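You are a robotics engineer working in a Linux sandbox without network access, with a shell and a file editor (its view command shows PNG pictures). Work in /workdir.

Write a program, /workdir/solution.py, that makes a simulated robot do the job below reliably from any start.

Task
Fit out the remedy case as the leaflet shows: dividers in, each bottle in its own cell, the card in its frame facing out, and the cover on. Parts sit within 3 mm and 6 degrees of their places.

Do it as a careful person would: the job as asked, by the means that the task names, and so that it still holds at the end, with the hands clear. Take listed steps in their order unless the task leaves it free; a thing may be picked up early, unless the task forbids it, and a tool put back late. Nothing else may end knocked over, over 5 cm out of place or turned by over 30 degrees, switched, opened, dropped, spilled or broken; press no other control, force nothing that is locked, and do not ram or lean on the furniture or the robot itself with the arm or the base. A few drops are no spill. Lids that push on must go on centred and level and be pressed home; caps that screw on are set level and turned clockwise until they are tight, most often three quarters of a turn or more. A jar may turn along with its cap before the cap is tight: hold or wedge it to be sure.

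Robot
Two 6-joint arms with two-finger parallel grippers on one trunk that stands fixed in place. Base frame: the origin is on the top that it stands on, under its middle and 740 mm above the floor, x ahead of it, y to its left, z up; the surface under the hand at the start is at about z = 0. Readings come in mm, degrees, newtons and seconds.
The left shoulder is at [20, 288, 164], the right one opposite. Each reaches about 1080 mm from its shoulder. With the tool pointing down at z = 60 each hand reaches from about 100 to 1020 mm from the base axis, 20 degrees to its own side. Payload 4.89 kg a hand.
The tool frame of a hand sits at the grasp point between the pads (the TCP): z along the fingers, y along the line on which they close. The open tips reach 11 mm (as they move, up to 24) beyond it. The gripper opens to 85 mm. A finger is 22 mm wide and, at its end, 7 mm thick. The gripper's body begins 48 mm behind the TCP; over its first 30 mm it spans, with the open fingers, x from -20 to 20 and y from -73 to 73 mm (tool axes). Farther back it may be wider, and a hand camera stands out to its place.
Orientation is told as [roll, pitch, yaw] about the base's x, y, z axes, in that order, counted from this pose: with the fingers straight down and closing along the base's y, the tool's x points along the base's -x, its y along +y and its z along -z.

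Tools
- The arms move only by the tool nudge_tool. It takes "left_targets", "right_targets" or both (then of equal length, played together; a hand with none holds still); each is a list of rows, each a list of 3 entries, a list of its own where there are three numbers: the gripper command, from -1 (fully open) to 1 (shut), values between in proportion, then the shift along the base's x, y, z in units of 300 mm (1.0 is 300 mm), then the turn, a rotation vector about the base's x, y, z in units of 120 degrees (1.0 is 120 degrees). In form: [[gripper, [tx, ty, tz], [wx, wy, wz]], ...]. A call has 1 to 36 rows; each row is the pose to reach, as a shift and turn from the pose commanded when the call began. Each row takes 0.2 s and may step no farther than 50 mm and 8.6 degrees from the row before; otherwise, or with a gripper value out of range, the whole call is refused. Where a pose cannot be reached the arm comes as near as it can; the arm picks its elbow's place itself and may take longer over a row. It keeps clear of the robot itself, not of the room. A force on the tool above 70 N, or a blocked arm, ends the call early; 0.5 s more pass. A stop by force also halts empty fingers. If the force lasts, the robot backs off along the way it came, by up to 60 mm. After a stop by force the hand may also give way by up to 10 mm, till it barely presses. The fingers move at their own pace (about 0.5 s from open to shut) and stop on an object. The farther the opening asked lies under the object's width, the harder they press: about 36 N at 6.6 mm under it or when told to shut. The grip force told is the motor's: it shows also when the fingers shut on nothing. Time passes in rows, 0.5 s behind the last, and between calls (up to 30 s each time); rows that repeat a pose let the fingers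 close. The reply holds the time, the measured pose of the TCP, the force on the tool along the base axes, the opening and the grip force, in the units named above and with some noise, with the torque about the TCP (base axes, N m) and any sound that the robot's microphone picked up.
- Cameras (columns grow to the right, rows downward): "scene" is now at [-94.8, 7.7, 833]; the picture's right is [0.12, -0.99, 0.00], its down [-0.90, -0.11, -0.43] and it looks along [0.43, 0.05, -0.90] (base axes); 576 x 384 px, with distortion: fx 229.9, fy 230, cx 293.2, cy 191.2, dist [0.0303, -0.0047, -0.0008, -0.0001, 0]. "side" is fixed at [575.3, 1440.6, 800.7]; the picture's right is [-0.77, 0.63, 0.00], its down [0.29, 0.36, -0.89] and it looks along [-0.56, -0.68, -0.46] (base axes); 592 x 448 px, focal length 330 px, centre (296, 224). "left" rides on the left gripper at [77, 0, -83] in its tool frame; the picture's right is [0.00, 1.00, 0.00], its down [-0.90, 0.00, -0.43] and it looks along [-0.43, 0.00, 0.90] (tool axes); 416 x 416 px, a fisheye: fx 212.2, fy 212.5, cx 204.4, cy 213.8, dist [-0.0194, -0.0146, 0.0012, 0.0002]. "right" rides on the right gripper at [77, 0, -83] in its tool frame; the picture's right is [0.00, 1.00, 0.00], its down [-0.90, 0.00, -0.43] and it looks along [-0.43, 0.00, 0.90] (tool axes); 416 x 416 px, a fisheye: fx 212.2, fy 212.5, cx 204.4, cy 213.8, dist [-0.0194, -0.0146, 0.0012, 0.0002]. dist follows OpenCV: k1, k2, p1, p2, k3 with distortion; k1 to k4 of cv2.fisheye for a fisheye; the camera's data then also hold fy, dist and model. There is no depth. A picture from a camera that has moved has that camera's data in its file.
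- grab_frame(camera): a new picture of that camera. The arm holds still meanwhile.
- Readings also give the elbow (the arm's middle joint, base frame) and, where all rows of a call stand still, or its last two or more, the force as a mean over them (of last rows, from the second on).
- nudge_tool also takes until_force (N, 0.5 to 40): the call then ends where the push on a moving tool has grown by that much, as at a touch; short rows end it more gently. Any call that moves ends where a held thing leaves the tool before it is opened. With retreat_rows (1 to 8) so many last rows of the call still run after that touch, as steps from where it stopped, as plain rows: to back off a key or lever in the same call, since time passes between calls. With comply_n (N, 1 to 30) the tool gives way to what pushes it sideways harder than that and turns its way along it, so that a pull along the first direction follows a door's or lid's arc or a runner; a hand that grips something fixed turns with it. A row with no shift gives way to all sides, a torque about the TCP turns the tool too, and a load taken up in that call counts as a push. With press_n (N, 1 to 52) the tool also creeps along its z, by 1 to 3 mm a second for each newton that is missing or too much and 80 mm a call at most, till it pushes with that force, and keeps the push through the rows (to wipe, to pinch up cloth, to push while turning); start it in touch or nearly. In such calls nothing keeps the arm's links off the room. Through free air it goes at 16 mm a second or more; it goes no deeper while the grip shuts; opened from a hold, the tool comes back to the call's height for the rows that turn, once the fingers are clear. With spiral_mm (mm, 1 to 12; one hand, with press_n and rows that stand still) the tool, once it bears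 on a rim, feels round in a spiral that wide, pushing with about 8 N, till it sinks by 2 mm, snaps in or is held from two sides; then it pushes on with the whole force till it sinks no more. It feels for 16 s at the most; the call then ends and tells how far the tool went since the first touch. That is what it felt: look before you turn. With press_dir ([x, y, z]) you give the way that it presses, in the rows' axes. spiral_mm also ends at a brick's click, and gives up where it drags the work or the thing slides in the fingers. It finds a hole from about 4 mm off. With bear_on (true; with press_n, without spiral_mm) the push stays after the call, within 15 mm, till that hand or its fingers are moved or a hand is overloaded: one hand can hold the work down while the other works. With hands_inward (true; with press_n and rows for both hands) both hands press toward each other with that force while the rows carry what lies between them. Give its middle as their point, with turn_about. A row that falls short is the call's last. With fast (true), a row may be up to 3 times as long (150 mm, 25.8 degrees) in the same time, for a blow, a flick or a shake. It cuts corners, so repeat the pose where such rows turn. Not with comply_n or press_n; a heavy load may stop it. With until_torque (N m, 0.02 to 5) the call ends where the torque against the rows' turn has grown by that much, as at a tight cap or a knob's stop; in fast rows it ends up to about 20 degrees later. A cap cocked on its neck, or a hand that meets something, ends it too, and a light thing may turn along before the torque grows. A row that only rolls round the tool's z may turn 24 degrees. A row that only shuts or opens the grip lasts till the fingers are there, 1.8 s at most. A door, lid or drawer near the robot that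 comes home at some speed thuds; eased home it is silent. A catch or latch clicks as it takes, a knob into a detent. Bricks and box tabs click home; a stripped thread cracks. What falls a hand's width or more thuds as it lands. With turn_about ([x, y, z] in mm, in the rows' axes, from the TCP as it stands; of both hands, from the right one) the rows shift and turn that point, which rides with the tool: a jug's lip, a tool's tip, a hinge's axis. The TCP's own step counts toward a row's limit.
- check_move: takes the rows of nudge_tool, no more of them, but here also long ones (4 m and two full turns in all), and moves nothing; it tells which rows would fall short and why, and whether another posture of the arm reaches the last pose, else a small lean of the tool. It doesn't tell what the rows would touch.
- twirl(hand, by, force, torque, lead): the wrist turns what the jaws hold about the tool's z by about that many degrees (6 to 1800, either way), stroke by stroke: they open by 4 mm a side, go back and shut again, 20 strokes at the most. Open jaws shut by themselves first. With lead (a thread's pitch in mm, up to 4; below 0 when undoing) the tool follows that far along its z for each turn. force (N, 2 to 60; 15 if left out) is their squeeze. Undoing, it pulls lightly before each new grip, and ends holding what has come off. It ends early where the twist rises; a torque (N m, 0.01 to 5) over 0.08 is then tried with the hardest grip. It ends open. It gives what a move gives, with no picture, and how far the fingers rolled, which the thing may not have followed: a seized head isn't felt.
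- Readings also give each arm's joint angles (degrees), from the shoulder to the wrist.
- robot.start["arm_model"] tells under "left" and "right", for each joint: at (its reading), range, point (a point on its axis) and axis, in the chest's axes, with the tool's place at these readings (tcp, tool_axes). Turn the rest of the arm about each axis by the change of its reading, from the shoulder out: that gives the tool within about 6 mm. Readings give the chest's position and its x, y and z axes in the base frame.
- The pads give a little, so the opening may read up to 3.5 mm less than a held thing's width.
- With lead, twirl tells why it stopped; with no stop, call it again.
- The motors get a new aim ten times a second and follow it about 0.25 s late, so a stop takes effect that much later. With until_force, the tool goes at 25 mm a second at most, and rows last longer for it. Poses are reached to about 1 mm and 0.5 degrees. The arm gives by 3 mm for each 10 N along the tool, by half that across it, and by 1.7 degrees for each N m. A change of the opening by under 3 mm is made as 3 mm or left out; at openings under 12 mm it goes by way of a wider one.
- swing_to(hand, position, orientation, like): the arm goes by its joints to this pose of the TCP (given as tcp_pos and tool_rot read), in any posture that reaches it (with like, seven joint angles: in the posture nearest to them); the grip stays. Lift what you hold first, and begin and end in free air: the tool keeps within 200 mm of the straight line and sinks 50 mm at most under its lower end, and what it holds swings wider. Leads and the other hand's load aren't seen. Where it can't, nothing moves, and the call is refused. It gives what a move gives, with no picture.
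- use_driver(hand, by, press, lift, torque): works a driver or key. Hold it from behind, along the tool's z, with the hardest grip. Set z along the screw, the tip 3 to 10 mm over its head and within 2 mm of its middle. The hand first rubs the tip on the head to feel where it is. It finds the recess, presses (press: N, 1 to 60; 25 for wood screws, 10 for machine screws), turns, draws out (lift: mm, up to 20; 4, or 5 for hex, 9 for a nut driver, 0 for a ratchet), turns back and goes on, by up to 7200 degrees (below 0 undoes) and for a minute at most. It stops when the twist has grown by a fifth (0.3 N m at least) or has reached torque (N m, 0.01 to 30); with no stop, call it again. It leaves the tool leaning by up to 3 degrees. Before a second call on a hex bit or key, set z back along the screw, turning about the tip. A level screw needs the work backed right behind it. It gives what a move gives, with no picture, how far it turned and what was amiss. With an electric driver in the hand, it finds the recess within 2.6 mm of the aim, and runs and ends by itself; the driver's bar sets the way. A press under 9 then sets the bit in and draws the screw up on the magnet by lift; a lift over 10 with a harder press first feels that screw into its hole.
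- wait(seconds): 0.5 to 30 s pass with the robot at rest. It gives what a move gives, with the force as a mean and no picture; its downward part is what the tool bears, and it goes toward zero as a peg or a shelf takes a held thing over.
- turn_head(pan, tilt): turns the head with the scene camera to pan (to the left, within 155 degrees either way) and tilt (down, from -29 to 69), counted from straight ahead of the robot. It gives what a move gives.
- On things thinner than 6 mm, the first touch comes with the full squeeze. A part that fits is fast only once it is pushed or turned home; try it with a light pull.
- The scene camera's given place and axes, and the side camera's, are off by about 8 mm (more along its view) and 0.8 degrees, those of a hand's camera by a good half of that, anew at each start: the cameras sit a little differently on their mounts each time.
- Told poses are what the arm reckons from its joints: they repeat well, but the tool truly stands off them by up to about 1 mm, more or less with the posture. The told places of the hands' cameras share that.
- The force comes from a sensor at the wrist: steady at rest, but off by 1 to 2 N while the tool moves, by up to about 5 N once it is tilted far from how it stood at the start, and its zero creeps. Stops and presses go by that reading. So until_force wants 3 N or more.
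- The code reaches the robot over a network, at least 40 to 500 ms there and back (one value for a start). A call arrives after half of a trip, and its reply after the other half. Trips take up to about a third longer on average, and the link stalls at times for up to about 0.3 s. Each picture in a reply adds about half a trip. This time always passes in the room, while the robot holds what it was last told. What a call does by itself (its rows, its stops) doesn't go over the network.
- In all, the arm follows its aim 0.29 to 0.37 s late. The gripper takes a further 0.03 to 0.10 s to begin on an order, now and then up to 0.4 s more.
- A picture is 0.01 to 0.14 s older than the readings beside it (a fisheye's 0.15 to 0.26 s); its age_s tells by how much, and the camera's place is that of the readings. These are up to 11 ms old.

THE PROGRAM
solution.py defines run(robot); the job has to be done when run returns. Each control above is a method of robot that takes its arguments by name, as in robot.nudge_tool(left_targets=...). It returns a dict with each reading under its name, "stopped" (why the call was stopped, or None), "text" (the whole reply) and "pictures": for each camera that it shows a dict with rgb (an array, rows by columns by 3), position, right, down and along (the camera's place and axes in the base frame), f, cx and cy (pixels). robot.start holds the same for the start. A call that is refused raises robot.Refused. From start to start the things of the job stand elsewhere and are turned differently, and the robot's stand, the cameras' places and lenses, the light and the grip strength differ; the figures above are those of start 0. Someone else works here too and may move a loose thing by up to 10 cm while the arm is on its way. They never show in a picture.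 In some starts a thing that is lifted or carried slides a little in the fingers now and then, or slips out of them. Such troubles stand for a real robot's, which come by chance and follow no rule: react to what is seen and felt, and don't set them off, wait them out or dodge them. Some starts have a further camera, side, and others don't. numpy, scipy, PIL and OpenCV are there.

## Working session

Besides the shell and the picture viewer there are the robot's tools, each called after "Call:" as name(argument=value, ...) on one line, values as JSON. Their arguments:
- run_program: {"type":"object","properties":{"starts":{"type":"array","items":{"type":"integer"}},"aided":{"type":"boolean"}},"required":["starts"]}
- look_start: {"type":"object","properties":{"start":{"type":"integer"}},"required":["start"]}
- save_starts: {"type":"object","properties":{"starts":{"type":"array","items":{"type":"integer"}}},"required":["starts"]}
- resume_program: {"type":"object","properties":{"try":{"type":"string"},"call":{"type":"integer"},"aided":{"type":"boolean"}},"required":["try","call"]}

Start 0 reads:
time_s: 0.0
left_tcp_pos: [545.2, 131.6, 356.2]
left_tool_rot: [-0.1, 0.0, 0.1]
left_contact_force: [0.0, 0.0, 0.0]
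left_wrist_torque: [0.0, 0.0, 0.0]
left_grip_width: 85.1
left_grip_force: 0.2
left_joint angles: [17.0, 7.7, 0.0, 80.4, 88.1, 90.0, 17.0]
left_elbow: [112.1, 397.1, 585.0]
right_tcp_pos: [477.8, -380.2, 301.3]
right_tool_rot: [-0.1, -0.2, 0.1]
right_contact_force: [0.0, 0.0, 0.0]
right_wrist_torque: [0.0, 0.0, 0.0]
right_grip_width: 85.1
right_grip_force: 0.0
right_joint angles: [-13.1, -12.7, 0.0, 107.9, 95.4, 90.1, -13.2]
right_elbow: [-29.1, -392.2, 578.9]
chest position: [0.0, 0.1, 164.0]
chest axes: [[1.0, 0.0004, 0.0], [-0.0004, 1.0, 0.0], [0.0, 0.0, 1.0]]
head pan, tilt: [6.8, 64.6]
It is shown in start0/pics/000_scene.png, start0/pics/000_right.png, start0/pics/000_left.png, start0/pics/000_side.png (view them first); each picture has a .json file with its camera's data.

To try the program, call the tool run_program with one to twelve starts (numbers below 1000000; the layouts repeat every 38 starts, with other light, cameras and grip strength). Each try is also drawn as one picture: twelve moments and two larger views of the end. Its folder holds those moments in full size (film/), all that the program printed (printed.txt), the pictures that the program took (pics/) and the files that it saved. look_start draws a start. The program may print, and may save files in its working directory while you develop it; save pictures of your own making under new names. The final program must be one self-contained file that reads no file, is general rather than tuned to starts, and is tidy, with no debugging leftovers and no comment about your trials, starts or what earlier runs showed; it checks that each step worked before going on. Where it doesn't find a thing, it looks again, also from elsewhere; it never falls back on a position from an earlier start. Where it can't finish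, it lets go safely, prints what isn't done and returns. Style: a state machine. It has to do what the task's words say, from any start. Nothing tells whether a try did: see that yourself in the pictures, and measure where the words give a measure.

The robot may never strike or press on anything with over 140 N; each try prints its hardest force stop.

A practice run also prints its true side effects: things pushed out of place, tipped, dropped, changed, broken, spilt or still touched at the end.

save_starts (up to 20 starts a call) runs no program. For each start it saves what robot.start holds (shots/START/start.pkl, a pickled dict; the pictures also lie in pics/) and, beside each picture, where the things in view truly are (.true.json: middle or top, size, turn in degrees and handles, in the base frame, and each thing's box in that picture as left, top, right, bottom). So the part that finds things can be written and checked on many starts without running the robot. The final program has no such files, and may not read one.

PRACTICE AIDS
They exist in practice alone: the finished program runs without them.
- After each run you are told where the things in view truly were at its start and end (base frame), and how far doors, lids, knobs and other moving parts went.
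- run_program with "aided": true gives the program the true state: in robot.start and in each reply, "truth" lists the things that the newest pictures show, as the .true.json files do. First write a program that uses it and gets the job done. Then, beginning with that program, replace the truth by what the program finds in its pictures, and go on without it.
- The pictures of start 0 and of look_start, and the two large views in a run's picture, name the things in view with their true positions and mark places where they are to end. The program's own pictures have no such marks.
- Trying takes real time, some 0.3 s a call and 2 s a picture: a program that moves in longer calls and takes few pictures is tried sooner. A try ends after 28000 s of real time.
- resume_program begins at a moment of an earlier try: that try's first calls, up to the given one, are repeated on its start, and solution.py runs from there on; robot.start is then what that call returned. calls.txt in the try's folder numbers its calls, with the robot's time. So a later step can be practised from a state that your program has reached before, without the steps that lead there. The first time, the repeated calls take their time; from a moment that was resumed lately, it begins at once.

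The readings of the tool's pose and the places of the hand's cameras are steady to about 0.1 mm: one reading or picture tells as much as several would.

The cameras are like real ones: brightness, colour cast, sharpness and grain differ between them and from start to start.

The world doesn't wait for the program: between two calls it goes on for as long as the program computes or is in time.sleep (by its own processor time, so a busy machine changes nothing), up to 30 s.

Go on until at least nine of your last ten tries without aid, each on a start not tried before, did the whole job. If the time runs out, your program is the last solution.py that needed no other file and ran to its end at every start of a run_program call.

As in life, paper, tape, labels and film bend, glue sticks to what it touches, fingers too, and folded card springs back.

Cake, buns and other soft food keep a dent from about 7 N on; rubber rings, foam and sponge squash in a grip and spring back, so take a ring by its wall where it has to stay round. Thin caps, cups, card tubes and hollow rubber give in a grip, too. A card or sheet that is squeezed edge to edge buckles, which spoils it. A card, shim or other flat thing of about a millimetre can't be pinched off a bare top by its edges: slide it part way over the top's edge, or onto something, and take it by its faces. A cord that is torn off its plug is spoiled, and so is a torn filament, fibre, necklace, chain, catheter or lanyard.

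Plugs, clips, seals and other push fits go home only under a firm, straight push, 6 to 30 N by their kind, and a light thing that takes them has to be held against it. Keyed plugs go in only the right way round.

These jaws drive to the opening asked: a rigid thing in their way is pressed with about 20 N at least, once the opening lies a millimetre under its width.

```bash
cd /workdir; ls -laR . | head -50; cat start0/pics/*.json; nproc; free -g; python3 -V; pip list 2>/dev/null
```

```text
.:
total 16
drwxr-xr-x  4 agent agent 4096 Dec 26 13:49 .
drwxr-xr-x 22 root  root  4096 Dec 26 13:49 ..
drwxr-xr-x  2 agent agent 4096 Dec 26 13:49 pics
drwxr-xr-x  3 agent agent 4096 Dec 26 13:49 start0

./pics:
total 8
drwxr-xr-x 2 agent agent 4096 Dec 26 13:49 .
drwxr-xr-x 4 agent agent 4096 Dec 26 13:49 ..

./start0:
total 12
drwxr-xr-x 3 agent agent 4096 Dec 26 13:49 .
drwxr-xr-x 4 agent agent 4096 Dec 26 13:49 ..
drwxr-xr-x 2 agent agent 4096 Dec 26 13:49 pics

./start0/pics:
total 1284
drwxr-xr-x 2 agent agent   4096 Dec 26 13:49 .
drwxr-xr-x 3 agent agent   4096 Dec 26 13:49 ..
-rw-r--r-- 1 agent agent    271 Jan  1  1970 000_left.json
-rw-r--r-- 1 agent agent 247623 Jan  1  1970 000_left.png
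-rw-r--r-- 1 agent agent    270 Jan  1  1970 000_right.json
-rw-r--r-- 1 agent agent 249884 Jan  1  1970 000_right.png
-rw-r--r-- 1 agent agent    272 Jan  1  1970 000_scene.json
-rw-r--r-- 1 agent agent 341193 Jan  1  1970 000_scene.png
-rw-r--r-- 1 agent agent    196 Jan  1  1970 000_side.json
-rw-r--r-- 1 agent agent 439891 Jan  1  1970 000_side.png
{"position": [468.8, 132.8, 439.4], "right": [-0.0002, 1.0, -0.0013], "down": [0.9023, 0.0008, 0.4311], "along": [0.4311, -0.0012, -0.9023], "f": 212.2, "cx": 204.4, "cy": 213.8, "fy": 212.5, "dist": [-0.0194, -0.0146, 0.0012, 0.0002], "model": "fisheye", "age_s": 0.233}{"position": [400.1, -380.1, 383.3], "right": [-0.0012, 1.0, -0.0031], "down": [0.901, 0.0024, 0.4337], "along": [0.4337, -0.0023, -0.901], "f": 212.2, "cx": 204.4, "cy": 213.8, "fy": 212.5, "dist": [-0.0194, -0.0146, 0.0012, 0.0002], "model": "fisheye", "age_s": 0.176}{"position": [-94.8, 7.7, 833.0], "right": [0.1182, -0.993, 0.0], "down": [-0.8969, -0.1068, -0.4291], "along": [0.4261, 0.0507, -0.9033], "f": 229.9, "cx": 293.2, "cy": 191.2, "fy": 230.0, "dist": [0.0303, -0.0047, -0.0008, -0.0001, 0], "model": "radial", "age_s": 0.105}{"position": [575.3, 1440.6, 800.7], "right": [-0.7727, 0.6347, 0.0], "down": [0.2946, 0.3587, -0.8857], "along": [-0.5622, -0.6844, -0.4642], "f": 330.4, "cx": 296.0, "cy": 224.0, "age_s": 0.102}2
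               total        used        free      shared  buff/cache   available
Mem:               3           0           3           0           0           3
Swap:              0           0           0
Python 3.13.15
```

View /workdir/start0/pics/000_scene.png

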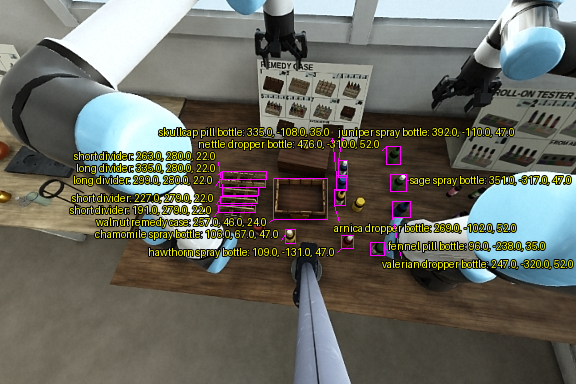

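View /workdir/start0/pics/000_right.png

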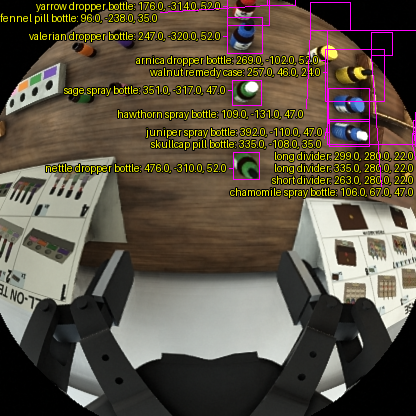

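View /workdir/start0/pics/000_left.png

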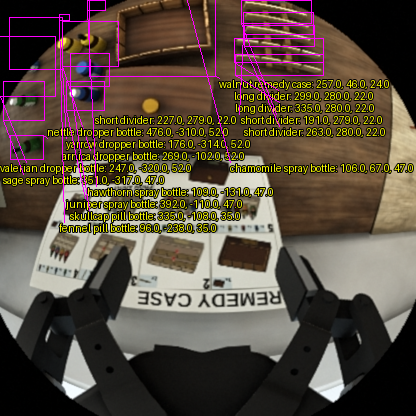

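View /workdir/start0/pics/000_side.png

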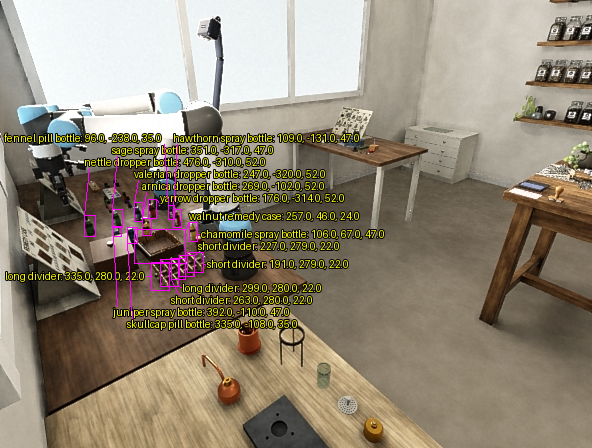

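Call:
save_starts(starts=[0,1,2,3,4,5,6,7,8,9,10,11,12,13,14,15,16,17,18,19])

```text
shots/0: start.pkl, pics/000_scene.true.json, pics/000_right.true.json, pics/000_left.true.json, pics/000_side.true.json
shots/1: start.pkl, pics/000_scene.true.json, pics/000_right.true.json, pics/000_left.true.json, pics/000_side.true.json
shots/2: start.pkl, pics/000_scene.true.json, pics/000_right.true.json, pics/000_left.true.json, pics/000_side.true.json
shots/3: start.pkl, pics/000_scene.true.json, pics/000_right.true.json, pics/000_left.true.json, pics/000_side.true.json
shots/4: start.pkl, pics/000_scene.true.json, pics/000_right.true.json, pics/000_left.true.json, pics/000_side.true.json
shots/5: start.pkl, pics/000_scene.true.json, pics/000_right.true.json, pics/000_left.true.json, pics/000_side.true.json
shots/6: start.pkl, pics/000_scene.true.json, pics/000_right.true.json, pics/000_left.true.json, pics/000_side.true.json
shots/7: start.pkl, pics/000_scene.true.json, pics/000_right.true.json, pics/000_left.true.json, pics/000_side.true.json
shots/8: start.pkl, pics/000_scene.true.json, pics/000_right.true.json, pics/000_left.true.json, pics/000_side.true.json
shots/9: start.pkl, pics/000_scene.true.json, pics/000_right.true.json, pics/000_left.true.json, pics/000_side.true.json
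shots/10: start.pkl, pics/000_scene.true.json, pics/000_right.true.json, pics/000_left.true.json, pics/000_side.true.json
shots/11: start.pkl, pics/000_scene.true.json, pics/000_right.true.json, pics/000_left.true.json, pics/000_side.true.json
shots/12: start.pkl, pics/000_scene.true.json, pics/000_right.true.json, pics/000_left.true.json, pics/000_side.true.json
shots/13: start.pkl, pics/000_scene.true.json, pics/000_right.true.json, pics/000_left.true.json, pics/000_side.true.json
shots/14: start.pkl, pics/000_scene.true.json, pics/000_right.true.json, pics/000_left.true.json, pics/000_side.true.json
shots/15: start.pkl, pics/000_scene.true.json, pics/000_right.true.json, pics/000_left.true.json, pics/000_side.true.json
shots/16: start.pkl, pics/000_scene.true.json, pics/000_right.true.json, pics/000_left.true.json, pics/000_side.true.json
shots/17: start.pkl, pics/000_scene.true.json, pics/000_right.true.json, pics/000_left.true.json, pics/000_side.true.json
shots/18: start.pkl, pics/000_scene.true.json, pics/000_right.true.json, pics/000_left.true.json, pics/000_side.true.json
shots/19: start.pkl, pics/000_scene.true.json, pics/000_right.true.json, pics/000_left.true.json, pics/000_side.true.json
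```

Call:
save_starts(starts=[20,21,22,23,24,25,26,27,28,29,30,31,32,33,34,35,36,37])

```text
shots/20: start.pkl, pics/000_scene.true.json, pics/000_right.true.json, pics/000_left.true.json, pics/000_side.true.json
shots/21: start.pkl, pics/000_scene.true.json, pics/000_right.true.json, pics/000_left.true.json, pics/000_side.true.json
shots/22: start.pkl, pics/000_scene.true.json, pics/000_right.true.json, pics/000_left.true.json, pics/000_side.true.json
shots/23: start.pkl, pics/000_scene.true.json, pics/000_right.true.json, pics/000_left.true.json, pics/000_side.true.json
shots/24: start.pkl, pics/000_scene.true.json, pics/000_right.true.json, pics/000_left.true.json, pics/000_side.true.json
shots/25: start.pkl, pics/000_scene.true.json, pics/000_right.true.json, pics/000_left.true.json, pics/000_side.true.json
shots/26: start.pkl, pics/000_scene.true.json, pics/000_right.true.json, pics/000_left.true.json, pics/000_side.true.json
shots/27: start.pkl, pics/000_scene.true.json, pics/000_right.true.json, pics/000_left.true.json, pics/000_side.true.json
shots/28: start.pkl, pics/000_scene.true.json, pics/000_right.true.json, pics/000_left.true.json, pics/000_side.true.json
shots/29: start.pkl, pics/000_scene.true.json, pics/000_right.true.json, pics/000_left.true.json, pics/000_side.true.json
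shots/30: start.pkl, pics/000_scene.true.json, pics/000_right.true.json, pics/000_left.true.json, pics/000_side.true.json
shots/31: start.pkl, pics/000_scene.true.json, pics/000_right.true.json, pics/000_left.true.json, pics/000_side.true.json
shots/32: start.pkl, pics/000_scene.true.json, pics/000_right.true.json, pics/000_left.true.json, pics/000_side.true.json
shots/33: start.pkl, pics/000_scene.true.json, pics/000_right.true.json, pics/000_left.true.json, pics/000_side.true.json
shots/34: start.pkl, pics/000_scene.true.json, pics/000_right.true.json, pics/000_left.true.json, pics/000_side.true.json
shots/35: start.pkl, pics/000_scene.true.json, pics/000_right.true.json, pics/000_left.true.json, pics/000_side.true.json
shots/36: start.pkl, pics/000_scene.true.json, pics/000_right.true.json, pics/000_left.true.json, pics/000_side.true.json
shots/37: start.pkl, pics/000_scene.true.json, pics/000_right.true.json, pics/000_left.true.json, pics/000_side.true.json
```

```bash
cd /workdir; ls shots/0 shots/0/pics; cat shots/0/pics/000_scene.true.json; python3 -c "
import pickle
d=pickle.load(open('shots/0/start.pkl','rb'))
for k,v in d.items():
    if k=='pictures':
        for c,p in v.items(): print(c,{a:(b if a!='rgb' else b.shape) for a,b in p.items()})
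    else: print(k,v)
"
```

```text
shots/0:
pics
start.pkl

shots/0/pics:
000_left.json
000_left.png
000_left.true.json
000_right.json
000_right.png
000_right.true.json
000_scene.json
000_scene.png
000_scene.true.json
000_side.json
000_side.png
000_side.true.json
{"time_s": 0.0, "things": [{"name": "walnut remedy case", "centre": [257.0, 46.0, 24.0], "size": [192.0, 156.0, 48.0], "yaw": -86.0, "tilt": 0, "foot_top_z": [0.0, 48.0], "box": [273, 178, 327, 219]}, {"name": "long divider", "centre": [299.0, 280.0, 22.0], "size": [179.0, 4.0, 32.0], "yaw": -90.0, "tilt": 0, "foot_top_z": [6.0, 38.0], "box": [219, 179, 265, 187]}, {"name": "long divider", "centre": [335.0, 280.0, 22.0], "size": [179.0, 4.0, 32.0], "yaw": -90.0, "tilt": 0, "foot_top_z": [6.0, 38.0], "box": [222, 171, 266, 179]}, {"name": "short divider", "centre": [191.0, 279.0, 22.0], "size": [135.0, 4.0, 32.0], "yaw": -90.0, "tilt": 0, "foot_top_z": [6.0, 38.0], "box": [218, 205, 255, 212]}, {"name": "short divider", "centre": [227.0, 279.0, 22.0], "size": [135.0, 4.0, 32.0], "yaw": -90.0, "tilt": 0, "foot_top_z": [6.0, 38.0], "box": [220, 196, 257, 203]}, {"name": "short divider", "centre": [263.0, 280.0, 22.0], "size": [135.0, 4.0, 32.0], "yaw": -90.0, "tilt": 0, "foot_top_z": [6.0, 38.0], "box": [222, 187, 258, 195]}, {"name": "yarrow dropper bottle", "centre": [176.0, -314.0, 52.0], "size": [34.0, 34.0, 103.0], "yaw": 82.0, "tilt": 0, "foot_top_z": [0.0, 103.0]}, {"name": "arnica dropper bottle", "centre": [269.0, -102.0, 52.0], "size": [34.0, 34.0, 103.0], "yaw": -89.0, "tilt": 0, "foot_top_z": [0.0, 103.0], "box": [334, 189, 345, 205]}, {"name": "valerian dropper bottle", "centre": [247.0, -320.0, 52.0], "size": [34.0, 34.0, 103.0], "yaw": 103.0, "tilt": 0, "foot_top_z": [0.0, 103.0], "box": [392, 201,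 410, 217]}, {"name": "nettle dropper bottle", "centre": [476.0, -310.0, 52.0], "size": [34.0, 34.0, 103.0], "yaw": 32.0, "tilt": 0, "foot_top_z": [0.0, 103.0], "box": [386, 146, 400, 164]}, {"name": "sage spray bottle", "centre": [351.0, -317.0, 47.0], "size": [32.0, 32.0, 93.0], "yaw": 90.0, "tilt": 0, "foot_top_z": [0.0, 93.0], "box": [390, 174, 406, 191]}, {"name": "chamomile spray bottle", "centre": [106.0, 67.0, 47.0], "size": [32.0, 32.0, 93.0], "yaw": 80.0, "tilt": 0, "foot_top_z": [0.0, 93.0], "box": [285, 229, 295, 243]}, {"name": "hawthorn spray bottle", "centre": [109.0, -131.0, 47.0], "size": [32.0, 32.0, 93.0], "yaw": 107.0, "tilt": 0, "foot_top_z": [0.0, 93.0], "box": [341, 235, 353, 248]}, {"name": "juniper spray bottle", "centre": [392.0, -110.0, 47.0], "size": [32.0, 32.0, 93.0], "yaw": -91.0, "tilt": 0, "foot_top_z": [0.0, 93.0], "box": [338, 160, 347, 177]}, {"name": "skullcap pill bottle", "centre": [335.0, -108.0, 35.0], "size": [35.0, 35.0, 70.0], "yaw": 81.0, "tilt": 0, "foot_top_z": [0.0, 70.0], "box": [336, 175, 346, 190]}, {"name": "fennel pill bottle", "centre": [96.0, -238.0, 35.0], "size": [35.0, 35.0, 70.0], "yaw": -179.0, "tilt": 0, "foot_top_z": [0.0, 70.0], "box": [370, 242, 384, 255]}]}stopped None
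text time_s: 0.0
left_tcp_pos: [545.2, 131.6, 356.2]
left_tool_rot: [-0.1, 0.0, 0.1]
left_contact_force: [0.0, 0.0, 0.0]
left_wrist_torque: [0.0, 0.0, 0.0]
left_grip_width: 85.1
left_grip_force: 0.2
left_joint angles: [17.0, 7.7, 0.0, 80.4, 88.1, 90.0, 17.0]
left_elbow: [112.1, 397.1, 585.0]
right_tcp_pos: [477.8, -380.2, 301.3]
right_tool_rot: [-0.1, -0.2, 0.1]
right_contact_force: [0.0, 0.0, 0.0]
right_wrist_torque: [0.0, 0.0, 0.0]
right_grip_width: 85.1
right_grip_force: 0.0
right_joint angles: [-13.1, -12.7, 0.0, 107.9, 95.4, 90.1, -13.2]
right_elbow: [-29.1, -392.2, 578.9]
chest position: [0.0, 0.1, 164.0]
chest axes: [[1.0, 0.0004, 0.0], [-0.0004, 1.0, 0.0], [0.0, 0.0, 1.0]]
head pan, tilt: [6.8, 64.6]
time_s 0.0
left_tcp_pos [545.2, 131.6, 356.2]
left_tool_rot [-0.1, 0.0, 0.1]
left_contact_force [0.0, 0.0, 0.0]
left_wrist_torque [0.0, 0.0, 0.0]
left_grip_width 85.1
left_grip_force 0.2
left_joint angles [17.0, 7.7, 0.0, 80.4, 88.1, 90.0, 17.0]
left_elbow [112.1, 397.1, 585.0]
right_tcp_pos [477.8, -380.2, 301.3]
right_tool_rot [-0.1, -0.2, 0.1]
right_contact_force [0.0, 0.0, 0.0]
right_wrist_torque [0.0, 0.0, 0.0]
right_grip_width 85.1
right_grip_force 0.0
right_joint angles [-13.1, -12.7, 0.0, 107.9, 95.4, 90.1, -13.2]
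right_elbow [-29.1, -392.2, 578.9]
chest position [0.0, 0.1, 164.0]
chest axes [[1.0, 0.0004, 0.0], [-0.0004, 1.0, 0.0], [0.0, 0.0, 1.0]]
head pan, tilt [6.8, 64.6]
scene {'position': array([-94.8,   7.7, 833. ]), 'right': array([ 0.1182, -0.993 ,  0.    ]), 'down': array([-0.8969, -0.1068, -0.4291]), 'along': array([ 0.4261,  0.0507, -0.9033]), 'f': 229.9, 'cx': 293.2, 'cy': 191.2, 'fy': 230.0, 'dist': array([ 0.0303, -0.0047, -0.0008, -0.0001,  0.    ]), 'model': 'radial', 'age_s': 0.105, 'rgb': (384, 576, 3)}
right {'position': array([ 400.1, -380.1,  383.3]), 'right': array([-0.0012,  1.    , -0.0031]), 'down': array([0.901 , 0.0024, 0.4337]), 'along': array([ 0.4337, -0.0023, -0.901 ]), 'f': 212.2, 'cx': 204.4, 'cy': 213.8, 'fy': 212.5, 'dist': array([-0.0194, -0.0146,  0.0012,  0.0002]), 'model': 'fisheye', 'age_s': 0.176, 'rgb': (416, 416, 3)}
left {'position': array([468.8, 132.8, 439.4]), 'right': array([-2.0e-04,  1.0e+00, -1.3e-03]), 'down': array([9.023e-01, 8.000e-04, 4.311e-01]), 'along': array([ 0.4311, -0.0012, -0.9023]), 'f': 212.2, 'cx': 204.4, 'cy': 213.8, 'fy': 212.5, 'dist': array([-0.0194, -0.0146,  0.0012,  0.0002]), 'model': 'fisheye', 'age_s': 0.233, 'rgb': (416, 416, 3)}
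side {'position': array([ 575.3, 1440.6,  800.7]), 'right': array([-0.7727,  0.6347,  0.    ]), 'down': array([ 0.2946,  0.3587, -0.8857]), 'along': array([-0.5622, -0.6844, -0.4642]), 'f': 330.4, 'cx': 296.0, 'cy': 224.0, 'age_s': 0.102, 'rgb': (448, 592, 3)}
arm_model {'left': {'at': [16.99, 7.66, 0.0, 80.43, 88.11, 89.95, 17.04], 'range': [[-170.0, 170.0], [-95.0, 112.0], [0.0, 0.0], [2.0, 164.0], [-66.0, 273.0], [-170.0, 170.0], [-175.0, 175.0]], 'point': [[60.0, 420.0, 0.0], [19.7, 288.0, 0.0], [19.7, 288.0, 0.0], [112.1, 396.8, 421.2], [486.8, 282.3, 434.3], [449.7, 160.8, 434.3], [545.4, 131.5, 334.4]], 'axis': [[0.0, 0.0, -1.0], [0.2922, 0.9564, 0.0], [0.0, 0.0, 0.0], [0.2922, 0.9564, 0.0], [-0.2922, -0.9564, 0.0], [0.9564, -0.2922, 0.0004], [-0.0001, 0.0009, 1.0]], 'slides': [False, False, False, False, False, False, False], 'tcp': [545.4, 131.4, 192.3], 'tool_axes': [[-1.0, -0.0009, -0.0001], [-0.0009, 1.0, -0.0009], [0.0001, -0.0009, -1.0]]}, 'right': {'at': [-13.15, -12.72, 0.0, 107.94, 95.43, 90.1, -13.23], 'range': [[-170.0, 170.0], [-95.0, 112.0], [0.0, 0.0], [2.0, 164.0], [-66.0, 273.0], [-170.0, 170.0], [-175.0, 175.0]], 'point': [[60.0, -420.0, 0.0], [91.4, -285.6, 0.0], [91.4, -285.6, 0.0], [-29.6, -391.9, 414.6], [350.6, -480.7, 379.0], [379.5, -357.0, 379.0], [477.2, -380.0, 279.3]], 'axis': [[0.0, 0.0, 1.0], [0.2275, 0.9738, 0.0], [0.0, 0.0, 0.0], [0.2275, 0.9738, 0.0], [-0.2275, -0.9738, 0.0], [-0.9738, 0.2275, -0.0037], [0.0032, -0.0026, -1.0]], 'slides': [False, False, False, False, False, False, False], 'tcp': [477.6, -380.4, 137.3], 'tool_axes': [[-1.0, -0.0013, -0.0032], [-0.0013, 1.0, -0.0026], [0.0032, -0.0026, -1.0]]}}
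```

```bash
cd /workdir; python3 -c "
import json,glob
for s in range(38):
    seen={}
    for c in ['scene','left','right','side']:
        try: d=json.load(open(f'shots/{s}/pics/000_{c}.true.json'))
        except Exception as e: continue
        for t in d['things']:
            seen[(t['name'],tuple(t['centre']))]=t
    if s<4:
        print('---',s)
        for k,t in seen.items(): print({a:b for a,b in t.items() if a!='box'})
    else:
        print(s,len(seen),[(t['name'],t['centre'][:2],t['size'],t['yaw']) for t in seen.values() if 'bottle' not in t['name'] and 'divider' not in t['name']], sum('bottle' in t['name'] for t in seen.values()), sum('long' in t['name'] for t in seen.values()), sum('short' in t['name'] for t in seen.values()))
"
mkdir -p v; python3 -c "
from PIL import Image
ims=[Image.open(f'shots/{s}/pics/000_scene.png') for s in range(38)]
print([i.size for i in ims])
for k in range(0,38,6):
    M=Image.new('RGB',(576*3,384*2))
    for j,im in enumerate(ims[k:k+6]): M.paste(im.resize((576,384)),((j%3)*576,(j//3)*384))
    M.save(f'v/m{k}.png')
Image.open('shots/0/pics/000_scene.png').crop((200,40,460,280)).resize((1300,1200),Image.LANCZOS).save('v/a.png')
"
```

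```text
--- 0
{'name': 'walnut remedy case', 'centre': [257.0, 46.0, 24.0], 'size': [192.0, 156.0, 48.0], 'yaw': -86.0, 'tilt': 0, 'foot_top_z': [0.0, 48.0]}
{'name': 'long divider', 'centre': [299.0, 280.0, 22.0], 'size': [179.0, 4.0, 32.0], 'yaw': -90.0, 'tilt': 0, 'foot_top_z': [6.0, 38.0]}
{'name': 'long divider', 'centre': [335.0, 280.0, 22.0], 'size': [179.0, 4.0, 32.0], 'yaw': -90.0, 'tilt': 0, 'foot_top_z': [6.0, 38.0]}
{'name': 'short divider', 'centre': [191.0, 279.0, 22.0], 'size': [135.0, 4.0, 32.0], 'yaw': -90.0, 'tilt': 0, 'foot_top_z': [6.0, 38.0]}
{'name': 'short divider', 'centre': [227.0, 279.0, 22.0], 'size': [135.0, 4.0, 32.0], 'yaw': -90.0, 'tilt': 0, 'foot_top_z': [6.0, 38.0]}
{'name': 'short divider', 'centre': [263.0, 280.0, 22.0], 'size': [135.0, 4.0, 32.0], 'yaw': -90.0, 'tilt': 0, 'foot_top_z': [6.0, 38.0]}
{'name': 'yarrow dropper bottle', 'centre': [176.0, -314.0, 52.0], 'size': [34.0, 34.0, 103.0], 'yaw': 82.0, 'tilt': 0, 'foot_top_z': [0.0, 103.0]}
{'name': 'arnica dropper bottle', 'centre': [269.0, -102.0, 52.0], 'size': [34.0, 34.0, 103.0], 'yaw': -89.0, 'tilt': 0, 'foot_top_z': [0.0, 103.0]}
{'name': 'valerian dropper bottle', 'centre': [247.0, -320.0, 52.0], 'size': [34.0, 34.0, 103.0], 'yaw': 103.0, 'tilt': 0, 'foot_top_z': [0.0, 103.0]}
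{'name': 'nettle dropper bottle', 'centre': [476.0, -310.0, 52.0], 'size': [34.0, 34.0, 103.0], 'yaw': 32.0, 'tilt': 0, 'foot_top_z': [0.0, 103.0]}
{'name': 'sage spray bottle', 'centre': [351.0, -317.0, 47.0], 'size': [32.0, 32.0, 93.0], 'yaw': 90.0, 'tilt': 0, 'foot_top_z': [0.0, 93.0]}
{'name': 'chamomile spray bottle', 'centre': [106.0, 67.0, 47.0], 'size': [32.0, 32.0, 93.0], 'yaw': 80.0, 'tilt': 0, 'foot_top_z': [0.0, 93.0]}
{'name': 'hawthorn spray bottle', 'centre': [109.0, -131.0, 47.0], 'size': [32.0, 32.0, 93.0], 'yaw': 107.0, 'tilt': 0, 'foot_top_z': [0.0, 93.0]}
{'name': 'juniper spray bottle', 'centre': [392.0, -110.0, 47.0], 'size': [32.0, 32.0, 93.0], 'yaw': -91.0, 'tilt': 0, 'foot_top_z': [0.0, 93.0]}
{'name': 'skullcap pill bottle', 'centre': [335.0, -108.0, 35.0], 'size': [35.0, 35.0, 70.0], 'yaw': 81.0, 'tilt': 0, 'foot_top_z': [0.0, 70.0]}
{'name': 'fennel pill bottle', 'centre': [96.0, -238.0, 35.0], 'size': [35.0, 35.0, 70.0], 'yaw': -179.0, 'tilt': 0, 'foot_top_z': [0.0, 70.0]}
--- 1
{'name': 'walnut remedy case', 'centre': [262.0, 201.0, 24.0], 'size': [192.0, 156.0, 48.0], 'yaw': -90.0, 'tilt': 0, 'foot_top_z': [0.0, 48.0]}
{'name': 'long divider', 'centre': [375.0, 415.0, 22.0], 'size': [179.0, 4.0, 32.0], 'yaw': -104.0, 'tilt': 0, 'foot_top_z': [6.0, 38.0]}
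{'name': 'long divider', 'centre': [410.0, 406.0, 22.0], 'size': [179.0, 4.0, 32.0], 'yaw': -104.0, 'tilt': 0, 'foot_top_z': [6.0, 38.0]}
{'name': 'short divider', 'centre': [270.0, 441.0, 22.0], 'size': [135.0, 4.0, 32.0], 'yaw': -104.0, 'tilt': 0, 'foot_top_z': [6.0, 38.0]}
{'name': 'short divider', 'centre': [305.0, 432.0, 22.0], 'size': [135.0, 4.0, 32.0], 'yaw': -104.0, 'tilt': 0, 'foot_top_z': [6.0, 38.0]}
{'name': 'short divider', 'centre': [340.0, 424.0, 22.0], 'size': [135.0, 4.0, 32.0], 'yaw': -104.0, 'tilt': 0, 'foot_top_z': [6.0, 38.0]}
{'name': 'yarrow dropper bottle', 'centre': [241.0, 51.0, 52.0], 'size': [34.0, 34.0, 103.0], 'yaw': 78.0, 'tilt': 0, 'foot_top_z': [0.0, 103.0]}
{'name': 'arnica dropper bottle', 'centre': [80.0, 145.0, 52.0], 'size': [34.0, 34.0, 103.0], 'yaw': 28.0, 'tilt': 0, 'foot_top_z': [0.0, 103.0]}
{'name': 'valerian dropper bottle', 'centre': [368.0, -35.0, 52.0], 'size': [34.0, 34.0, 103.0], 'yaw': -110.0, 'tilt': 0, 'foot_top_z': [0.0, 103.0]}
{'name': 'nettle dropper bottle', 'centre': [303.0, -154.0, 52.0], 'size': [34.0, 34.0, 103.0], 'yaw': 2.0, 'tilt': 0, 'foot_top_z': [0.0, 103.0]}
{'name': 'sage spray bottle', 'centre': [128.0, 23.0, 47.0], 'size': [32.0, 32.0, 93.0], 'yaw': -147.0, 'tilt': 0, 'foot_top_z': [0.0, 93.0]}
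{'name': 'chamomile spray bottle', 'centre': [86.0, -119.0, 47.0], 'size': [32.0, 32.0, 93.0], 'yaw': -13.0, 'tilt': 0, 'foot_top_z': [0.0, 93.0]}
{'name': 'hawthorn spray bottle', 'centre': [96.0, -40.0, 47.0], 'size': [32.0, 32.0, 93.0], 'yaw': 51.0, 'tilt': 0, 'foot_top_z': [0.0, 93.0]}
{'name': 'juniper spray bottle', 'centre': [247.0, -45.0, 47.0], 'size': [32.0, 32.0, 93.0], 'yaw': 115.0, 'tilt': 0, 'foot_top_z': [0.0, 93.0]}
{'name': 'skullcap pill bottle', 'centre': [140.0, 263.0, 35.0], 'size': [35.0, 35.0, 70.0], 'yaw': -158.0, 'tilt': 0, 'foot_top_z': [0.0, 70.0]}
{'name': 'fennel pill bottle', 'centre': [24.0, 227.0, 35.0], 'size': [35.0, 35.0, 70.0], 'yaw': 62.0, 'tilt': 0, 'foot_top_z': [0.0, 70.0]}
--- 2
{'name': 'walnut remedy case', 'centre': [310.0, 159.0, 24.0], 'size': [192.0, 156.0, 48.0], 'yaw': -87.0, 'tilt': 0, 'foot_top_z': [0.0, 48.0]}
{'name': 'long divider', 'centre': [317.0, 377.0, 22.0], 'size': [179.0, 4.0, 32.0], 'yaw': -75.0, 'tilt': 0, 'foot_top_z': [6.0, 38.0]}
{'name': 'long divider', 'centre': [352.0, 386.0, 22.0], 'size': [179.0, 4.0, 32.0], 'yaw': -75.0, 'tilt': 0, 'foot_top_z': [6.0, 38.0]}
{'name': 'short divider', 'centre': [213.0, 349.0, 22.0], 'size': [135.0, 4.0, 32.0], 'yaw': -75.0, 'tilt': 0, 'foot_top_z': [6.0, 38.0]}
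{'name': 'short divider', 'centre': [248.0, 359.0, 22.0], 'size': [135.0, 4.0, 32.0], 'yaw': -75.0, 'tilt': 0, 'foot_top_z': [6.0, 38.0]}
{'name': 'short divider', 'centre': [282.0, 368.0, 22.0], 'size': [135.0, 4.0, 32.0], 'yaw': -75.0, 'tilt': 0, 'foot_top_z': [6.0, 38.0]}
{'name': 'yarrow dropper bottle', 'centre': [121.0, -242.0, 52.0], 'size': [34.0, 34.0, 103.0], 'yaw': -17.0, 'tilt': 0, 'foot_top_z': [0.0, 103.0]}
{'name': 'arnica dropper bottle', 'centre': [332.0, 4.0, 52.0], 'size': [34.0, 34.0, 103.0], 'yaw': -177.0, 'tilt': 0, 'foot_top_z': [0.0, 103.0]}
{'name': 'valerian dropper bottle', 'centre': [407.0, -227.0, 52.0], 'size': [34.0, 34.0, 103.0], 'yaw': -176.0, 'tilt': 0, 'foot_top_z': [0.0, 103.0]}
{'name': 'nettle dropper bottle', 'centre': [477.0, -197.0, 52.0], 'size': [34.0, 34.0, 103.0], 'yaw': -34.0, 'tilt': 0, 'foot_top_z': [0.0, 103.0]}
{'name': 'sage spray bottle', 'centre': [366.0, -67.0, 47.0], 'size': [32.0, 32.0, 93.0], 'yaw': -168.0, 'tilt': 0, 'foot_top_z': [0.0, 93.0]}
{'name': 'chamomile spray bottle', 'centre': [295.0, -123.0, 47.0], 'size': [32.0, 32.0, 93.0], 'yaw': 154.0, 'tilt': 0, 'foot_top_z': [0.0, 93.0]}
{'name': 'hawthorn spray bottle', 'centre': [226.0, -22.0, 47.0], 'size': [32.0, 32.0, 93.0], 'yaw': -7.0, 'tilt': 0, 'foot_top_z': [0.0, 93.0]}
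{'name': 'juniper spray bottle', 'centre': [223.0, -133.0, 47.0], 'size': [32.0, 32.0, 93.0], 'yaw': 120.0, 'tilt': 0, 'foot_top_z': [0.0, 93.0]}
{'name': 'skullcap pill bottle', 'centre': [139.0, -137.0, 35.0], 'size': [35.0, 35.0, 70.0], 'yaw': -17.0, 'tilt': 0, 'foot_top_z': [0.0, 70.0]}
{'name': 'fennel pill bottle', 'centre': [165.0, 203.0, 35.0], 'size': [35.0, 35.0, 70.0], 'yaw': -173.0, 'tilt': 0, 'foot_top_z': [0.0, 70.0]}
--- 3
{'name': 'walnut remedy case', 'centre': [191.0, 196.0, 24.0], 'size': [192.0, 156.0, 48.0], 'yaw': -179.0, 'tilt': 0, 'foot_top_z': [0.0, 48.0]}
{'name': 'long divider', 'centre': [356.0, 410.0, 22.0], 'size': [179.0, 4.0, 32.0], 'yaw': -93.0, 'tilt': 0, 'foot_top_z': [6.0, 38.0]}
{'name': 'long divider', 'centre': [392.0, 408.0, 22.0], 'size': [179.0, 4.0, 32.0], 'yaw': -93.0, 'tilt': 0, 'foot_top_z': [6.0, 38.0]}
{'name': 'short divider', 'centre': [248.0, 416.0, 22.0], 'size': [135.0, 4.0, 32.0], 'yaw': -93.0, 'tilt': 0, 'foot_top_z': [6.0, 38.0]}
{'name': 'short divider', 'centre': [284.0, 414.0, 22.0], 'size': [135.0, 4.0, 32.0], 'yaw': -93.0, 'tilt': 0, 'foot_top_z': [6.0, 38.0]}
{'name': 'short divider', 'centre': [320.0, 412.0, 22.0], 'size': [135.0, 4.0, 32.0], 'yaw': -93.0, 'tilt': 0, 'foot_top_z': [6.0, 38.0]}
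{'name': 'yarrow dropper bottle', 'centre': [390.0, 43.0, 52.0], 'size': [34.0, 34.0, 103.0], 'yaw': -15.0, 'tilt': 0, 'foot_top_z': [0.0, 103.0]}
{'name': 'arnica dropper bottle', 'centre': [322.0, -242.0, 52.0], 'size': [34.0, 34.0, 103.0], 'yaw': -112.0, 'tilt': 0, 'foot_top_z': [0.0, 103.0]}
{'name': 'valerian dropper bottle', 'centre': [96.0, -134.0, 52.0], 'size': [34.0, 34.0, 103.0], 'yaw': 21.0, 'tilt': 0, 'foot_top_z': [0.0, 103.0]}
{'name': 'nettle dropper bottle', 'centre': [462.0, -143.0, 52.0], 'size': [34.0, 34.0, 103.0], 'yaw': 25.0, 'tilt': 0, 'foot_top_z': [0.0, 103.0]}
{'name': 'sage spray bottle', 'centre': [125.0, 44.0, 47.0], 'size': [32.0, 32.0, 93.0], 'yaw': -117.0, 'tilt': 0, 'foot_top_z': [0.0, 93.0]}
{'name': 'chamomile spray bottle', 'centre': [314.0, 64.0, 47.0], 'size': [32.0, 32.0, 93.0], 'yaw': 103.0, 'tilt': 0, 'foot_top_z': [0.0, 93.0]}
{'name': 'hawthorn spray bottle', 'centre': [328.0, -146.0, 47.0], 'size': [32.0, 32.0, 93.0], 'yaw': -6.0, 'tilt': 0, 'foot_top_z': [0.0, 93.0]}
{'name': 'juniper spray bottle', 'centre': [477.0, 4.0, 47.0], 'size': [32.0, 32.0, 93.0], 'yaw': -45.0, 'tilt': 0, 'foot_top_z': [0.0, 93.0]}
{'name': 'skullcap pill bottle', 'centre': [460.0, -76.0, 35.0], 'size': [35.0, 35.0, 70.0], 'yaw': 125.0, 'tilt': 0, 'foot_top_z': [0.0, 70.0]}
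{'name': 'fennel pill bottle', 'centre': [323.0, -40.0, 35.0], 'size': [35.0, 35.0, 70.0], 'yaw': -127.0, 'tilt': 0, 'foot_top_z': [0.0, 70.0]}
4 16 [('walnut remedy case', [317.0, 46.0], [192.0, 156.0, 48.0], -92.0)] 10 2 3
5 16 [('walnut remedy case', [230.0, 67.0], [192.0, 156.0, 48.0], 76.0)] 10 2 3
6 16 [('walnut remedy case', [308.0, 142.0], [192.0, 156.0, 48.0], -93.0)] 10 2 3
7 16 [('walnut remedy case', [225.0, 94.0], [192.0, 156.0, 48.0], -89.0)] 10 2 3
8 16 [('walnut remedy case', [315.0, 63.0], [192.0, 156.0, 48.0], -89.0)] 10 2 3
9 16 [('walnut remedy case', [294.0, 13.0], [192.0, 156.0, 48.0], -106.0)] 10 2 3
10 16 [('walnut remedy case', [307.0, 109.0], [192.0, 156.0, 48.0], -86.0)] 10 2 3
11 16 [('walnut remedy case', [301.0, 94.0], [192.0, 156.0, 48.0], -91.0)] 10 2 3
12 16 [('walnut remedy case', [290.0, 110.0], [192.0, 156.0, 48.0], -94.0)] 10 2 3
13 16 [('walnut remedy case', [275.0, 50.0], [192.0, 156.0, 48.0], -88.0)] 10 2 3
14 16 [('walnut remedy case', [221.0, 179.0], [192.0, 156.0, 48.0], -16.0)] 10 2 3
15 16 [('walnut remedy case', [261.0, -4.0], [192.0, 156.0, 48.0], -93.0)] 10 2 3
16 16 [('walnut remedy case', [191.0, 73.0], [192.0, 156.0, 48.0], 160.0)] 10 2 3
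17 16 [('walnut remedy case', [281.0, 129.0], [192.0, 156.0, 48.0], -87.0)] 10 2 3
18 16 [('walnut remedy case', [319.0, -16.0], [192.0, 156.0, 48.0], -88.0)] 10 2 3
19 16 [('walnut remedy case', [277.0, 96.0], [192.0, 156.0, 48.0], -89.0)] 10 2 3
20 16 [('walnut remedy case', [160.0, 140.0], [192.0, 156.0, 48.0], -16.0)] 10 2 3
21 16 [('walnut remedy case', [291.0, 25.0], [192.0, 156.0, 48.0], -93.0)] 10 2 3
22 16 [('walnut remedy case', [174.0, 64.0], [192.0, 156.0, 48.0], -95.0)] 10 2 3
23 16 [('walnut remedy case', [292.0, 163.0], [192.0, 156.0, 48.0], 93.0)] 10 2 3
24 16 [('walnut remedy case', [300.0, -99.0], [192.0, 156.0, 48.0], -89.0)] 10 2 3
25 16 [('walnut remedy case', [306.0, 40.0], [192.0, 156.0, 48.0], -90.0)] 10 2 3
26 16 [('walnut remedy case', [275.0, 64.0], [192.0, 156.0, 48.0], -95.0)] 10 2 3
27 16 [('walnut remedy case', [224.0, 41.0], [192.0, 156.0, 48.0], -94.0)] 10 2 3
28 16 [('walnut remedy case', [318.0, 53.0], [192.0, 156.0, 48.0], -87.0)] 10 2 3
29 16 [('walnut remedy case', [275.0, 14.0], [192.0, 156.0, 48.0], -89.0)] 10 2 3
30 16 [('walnut remedy case', [277.0, 165.0], [192.0, 156.0, 48.0], -177.0)] 10 2 3
31 16 [('walnut remedy case', [207.0, 78.0], [192.0, 156.0, 48.0], 85.0)] 10 2 3
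32 16 [('walnut remedy case', [303.0, 61.0], [192.0, 156.0, 48.0], -92.0)] 10 2 3
33 16 [('walnut remedy case', [294.0, 2.0], [192.0, 156.0, 48.0], -92.0)] 10 2 3
34 16 [('walnut remedy case', [270.0, 29.0], [192.0, 156.0, 48.0], 84.0)] 10 2 3
35 16 [('walnut remedy case', [216.0, 25.0], [192.0, 156.0, 48.0], -23.0)] 10 2 3
36 16 [('walnut remedy case', [218.0, -63.0], [192.0, 156.0, 48.0], -94.0)] 10 2 3
37 16 [('walnut remedy case', [300.0, -3.0], [192.0, 156.0, 48.0], -94.0)] 10 2 3
[(576, 384), (576, 384), (576, 384), (576, 384), (576, 384), (576, 384), (576, 384), (576, 384), (576, 384), (576, 384), (576, 384), (576, 384), (576, 384), (576, 384), (576, 384), (576, 384), (576, 384), (576, 384), (576, 384), (576, 384), (576, 384), (576, 384), (576, 384), (576, 384), (576, 384), (576, 384), (576, 384), (576, 384), (576, 384), (576, 384), (576, 384), (576, 384), (576, 384), (576, 384), (576, 384), (576, 384), (576, 384), (576, 384)]
```

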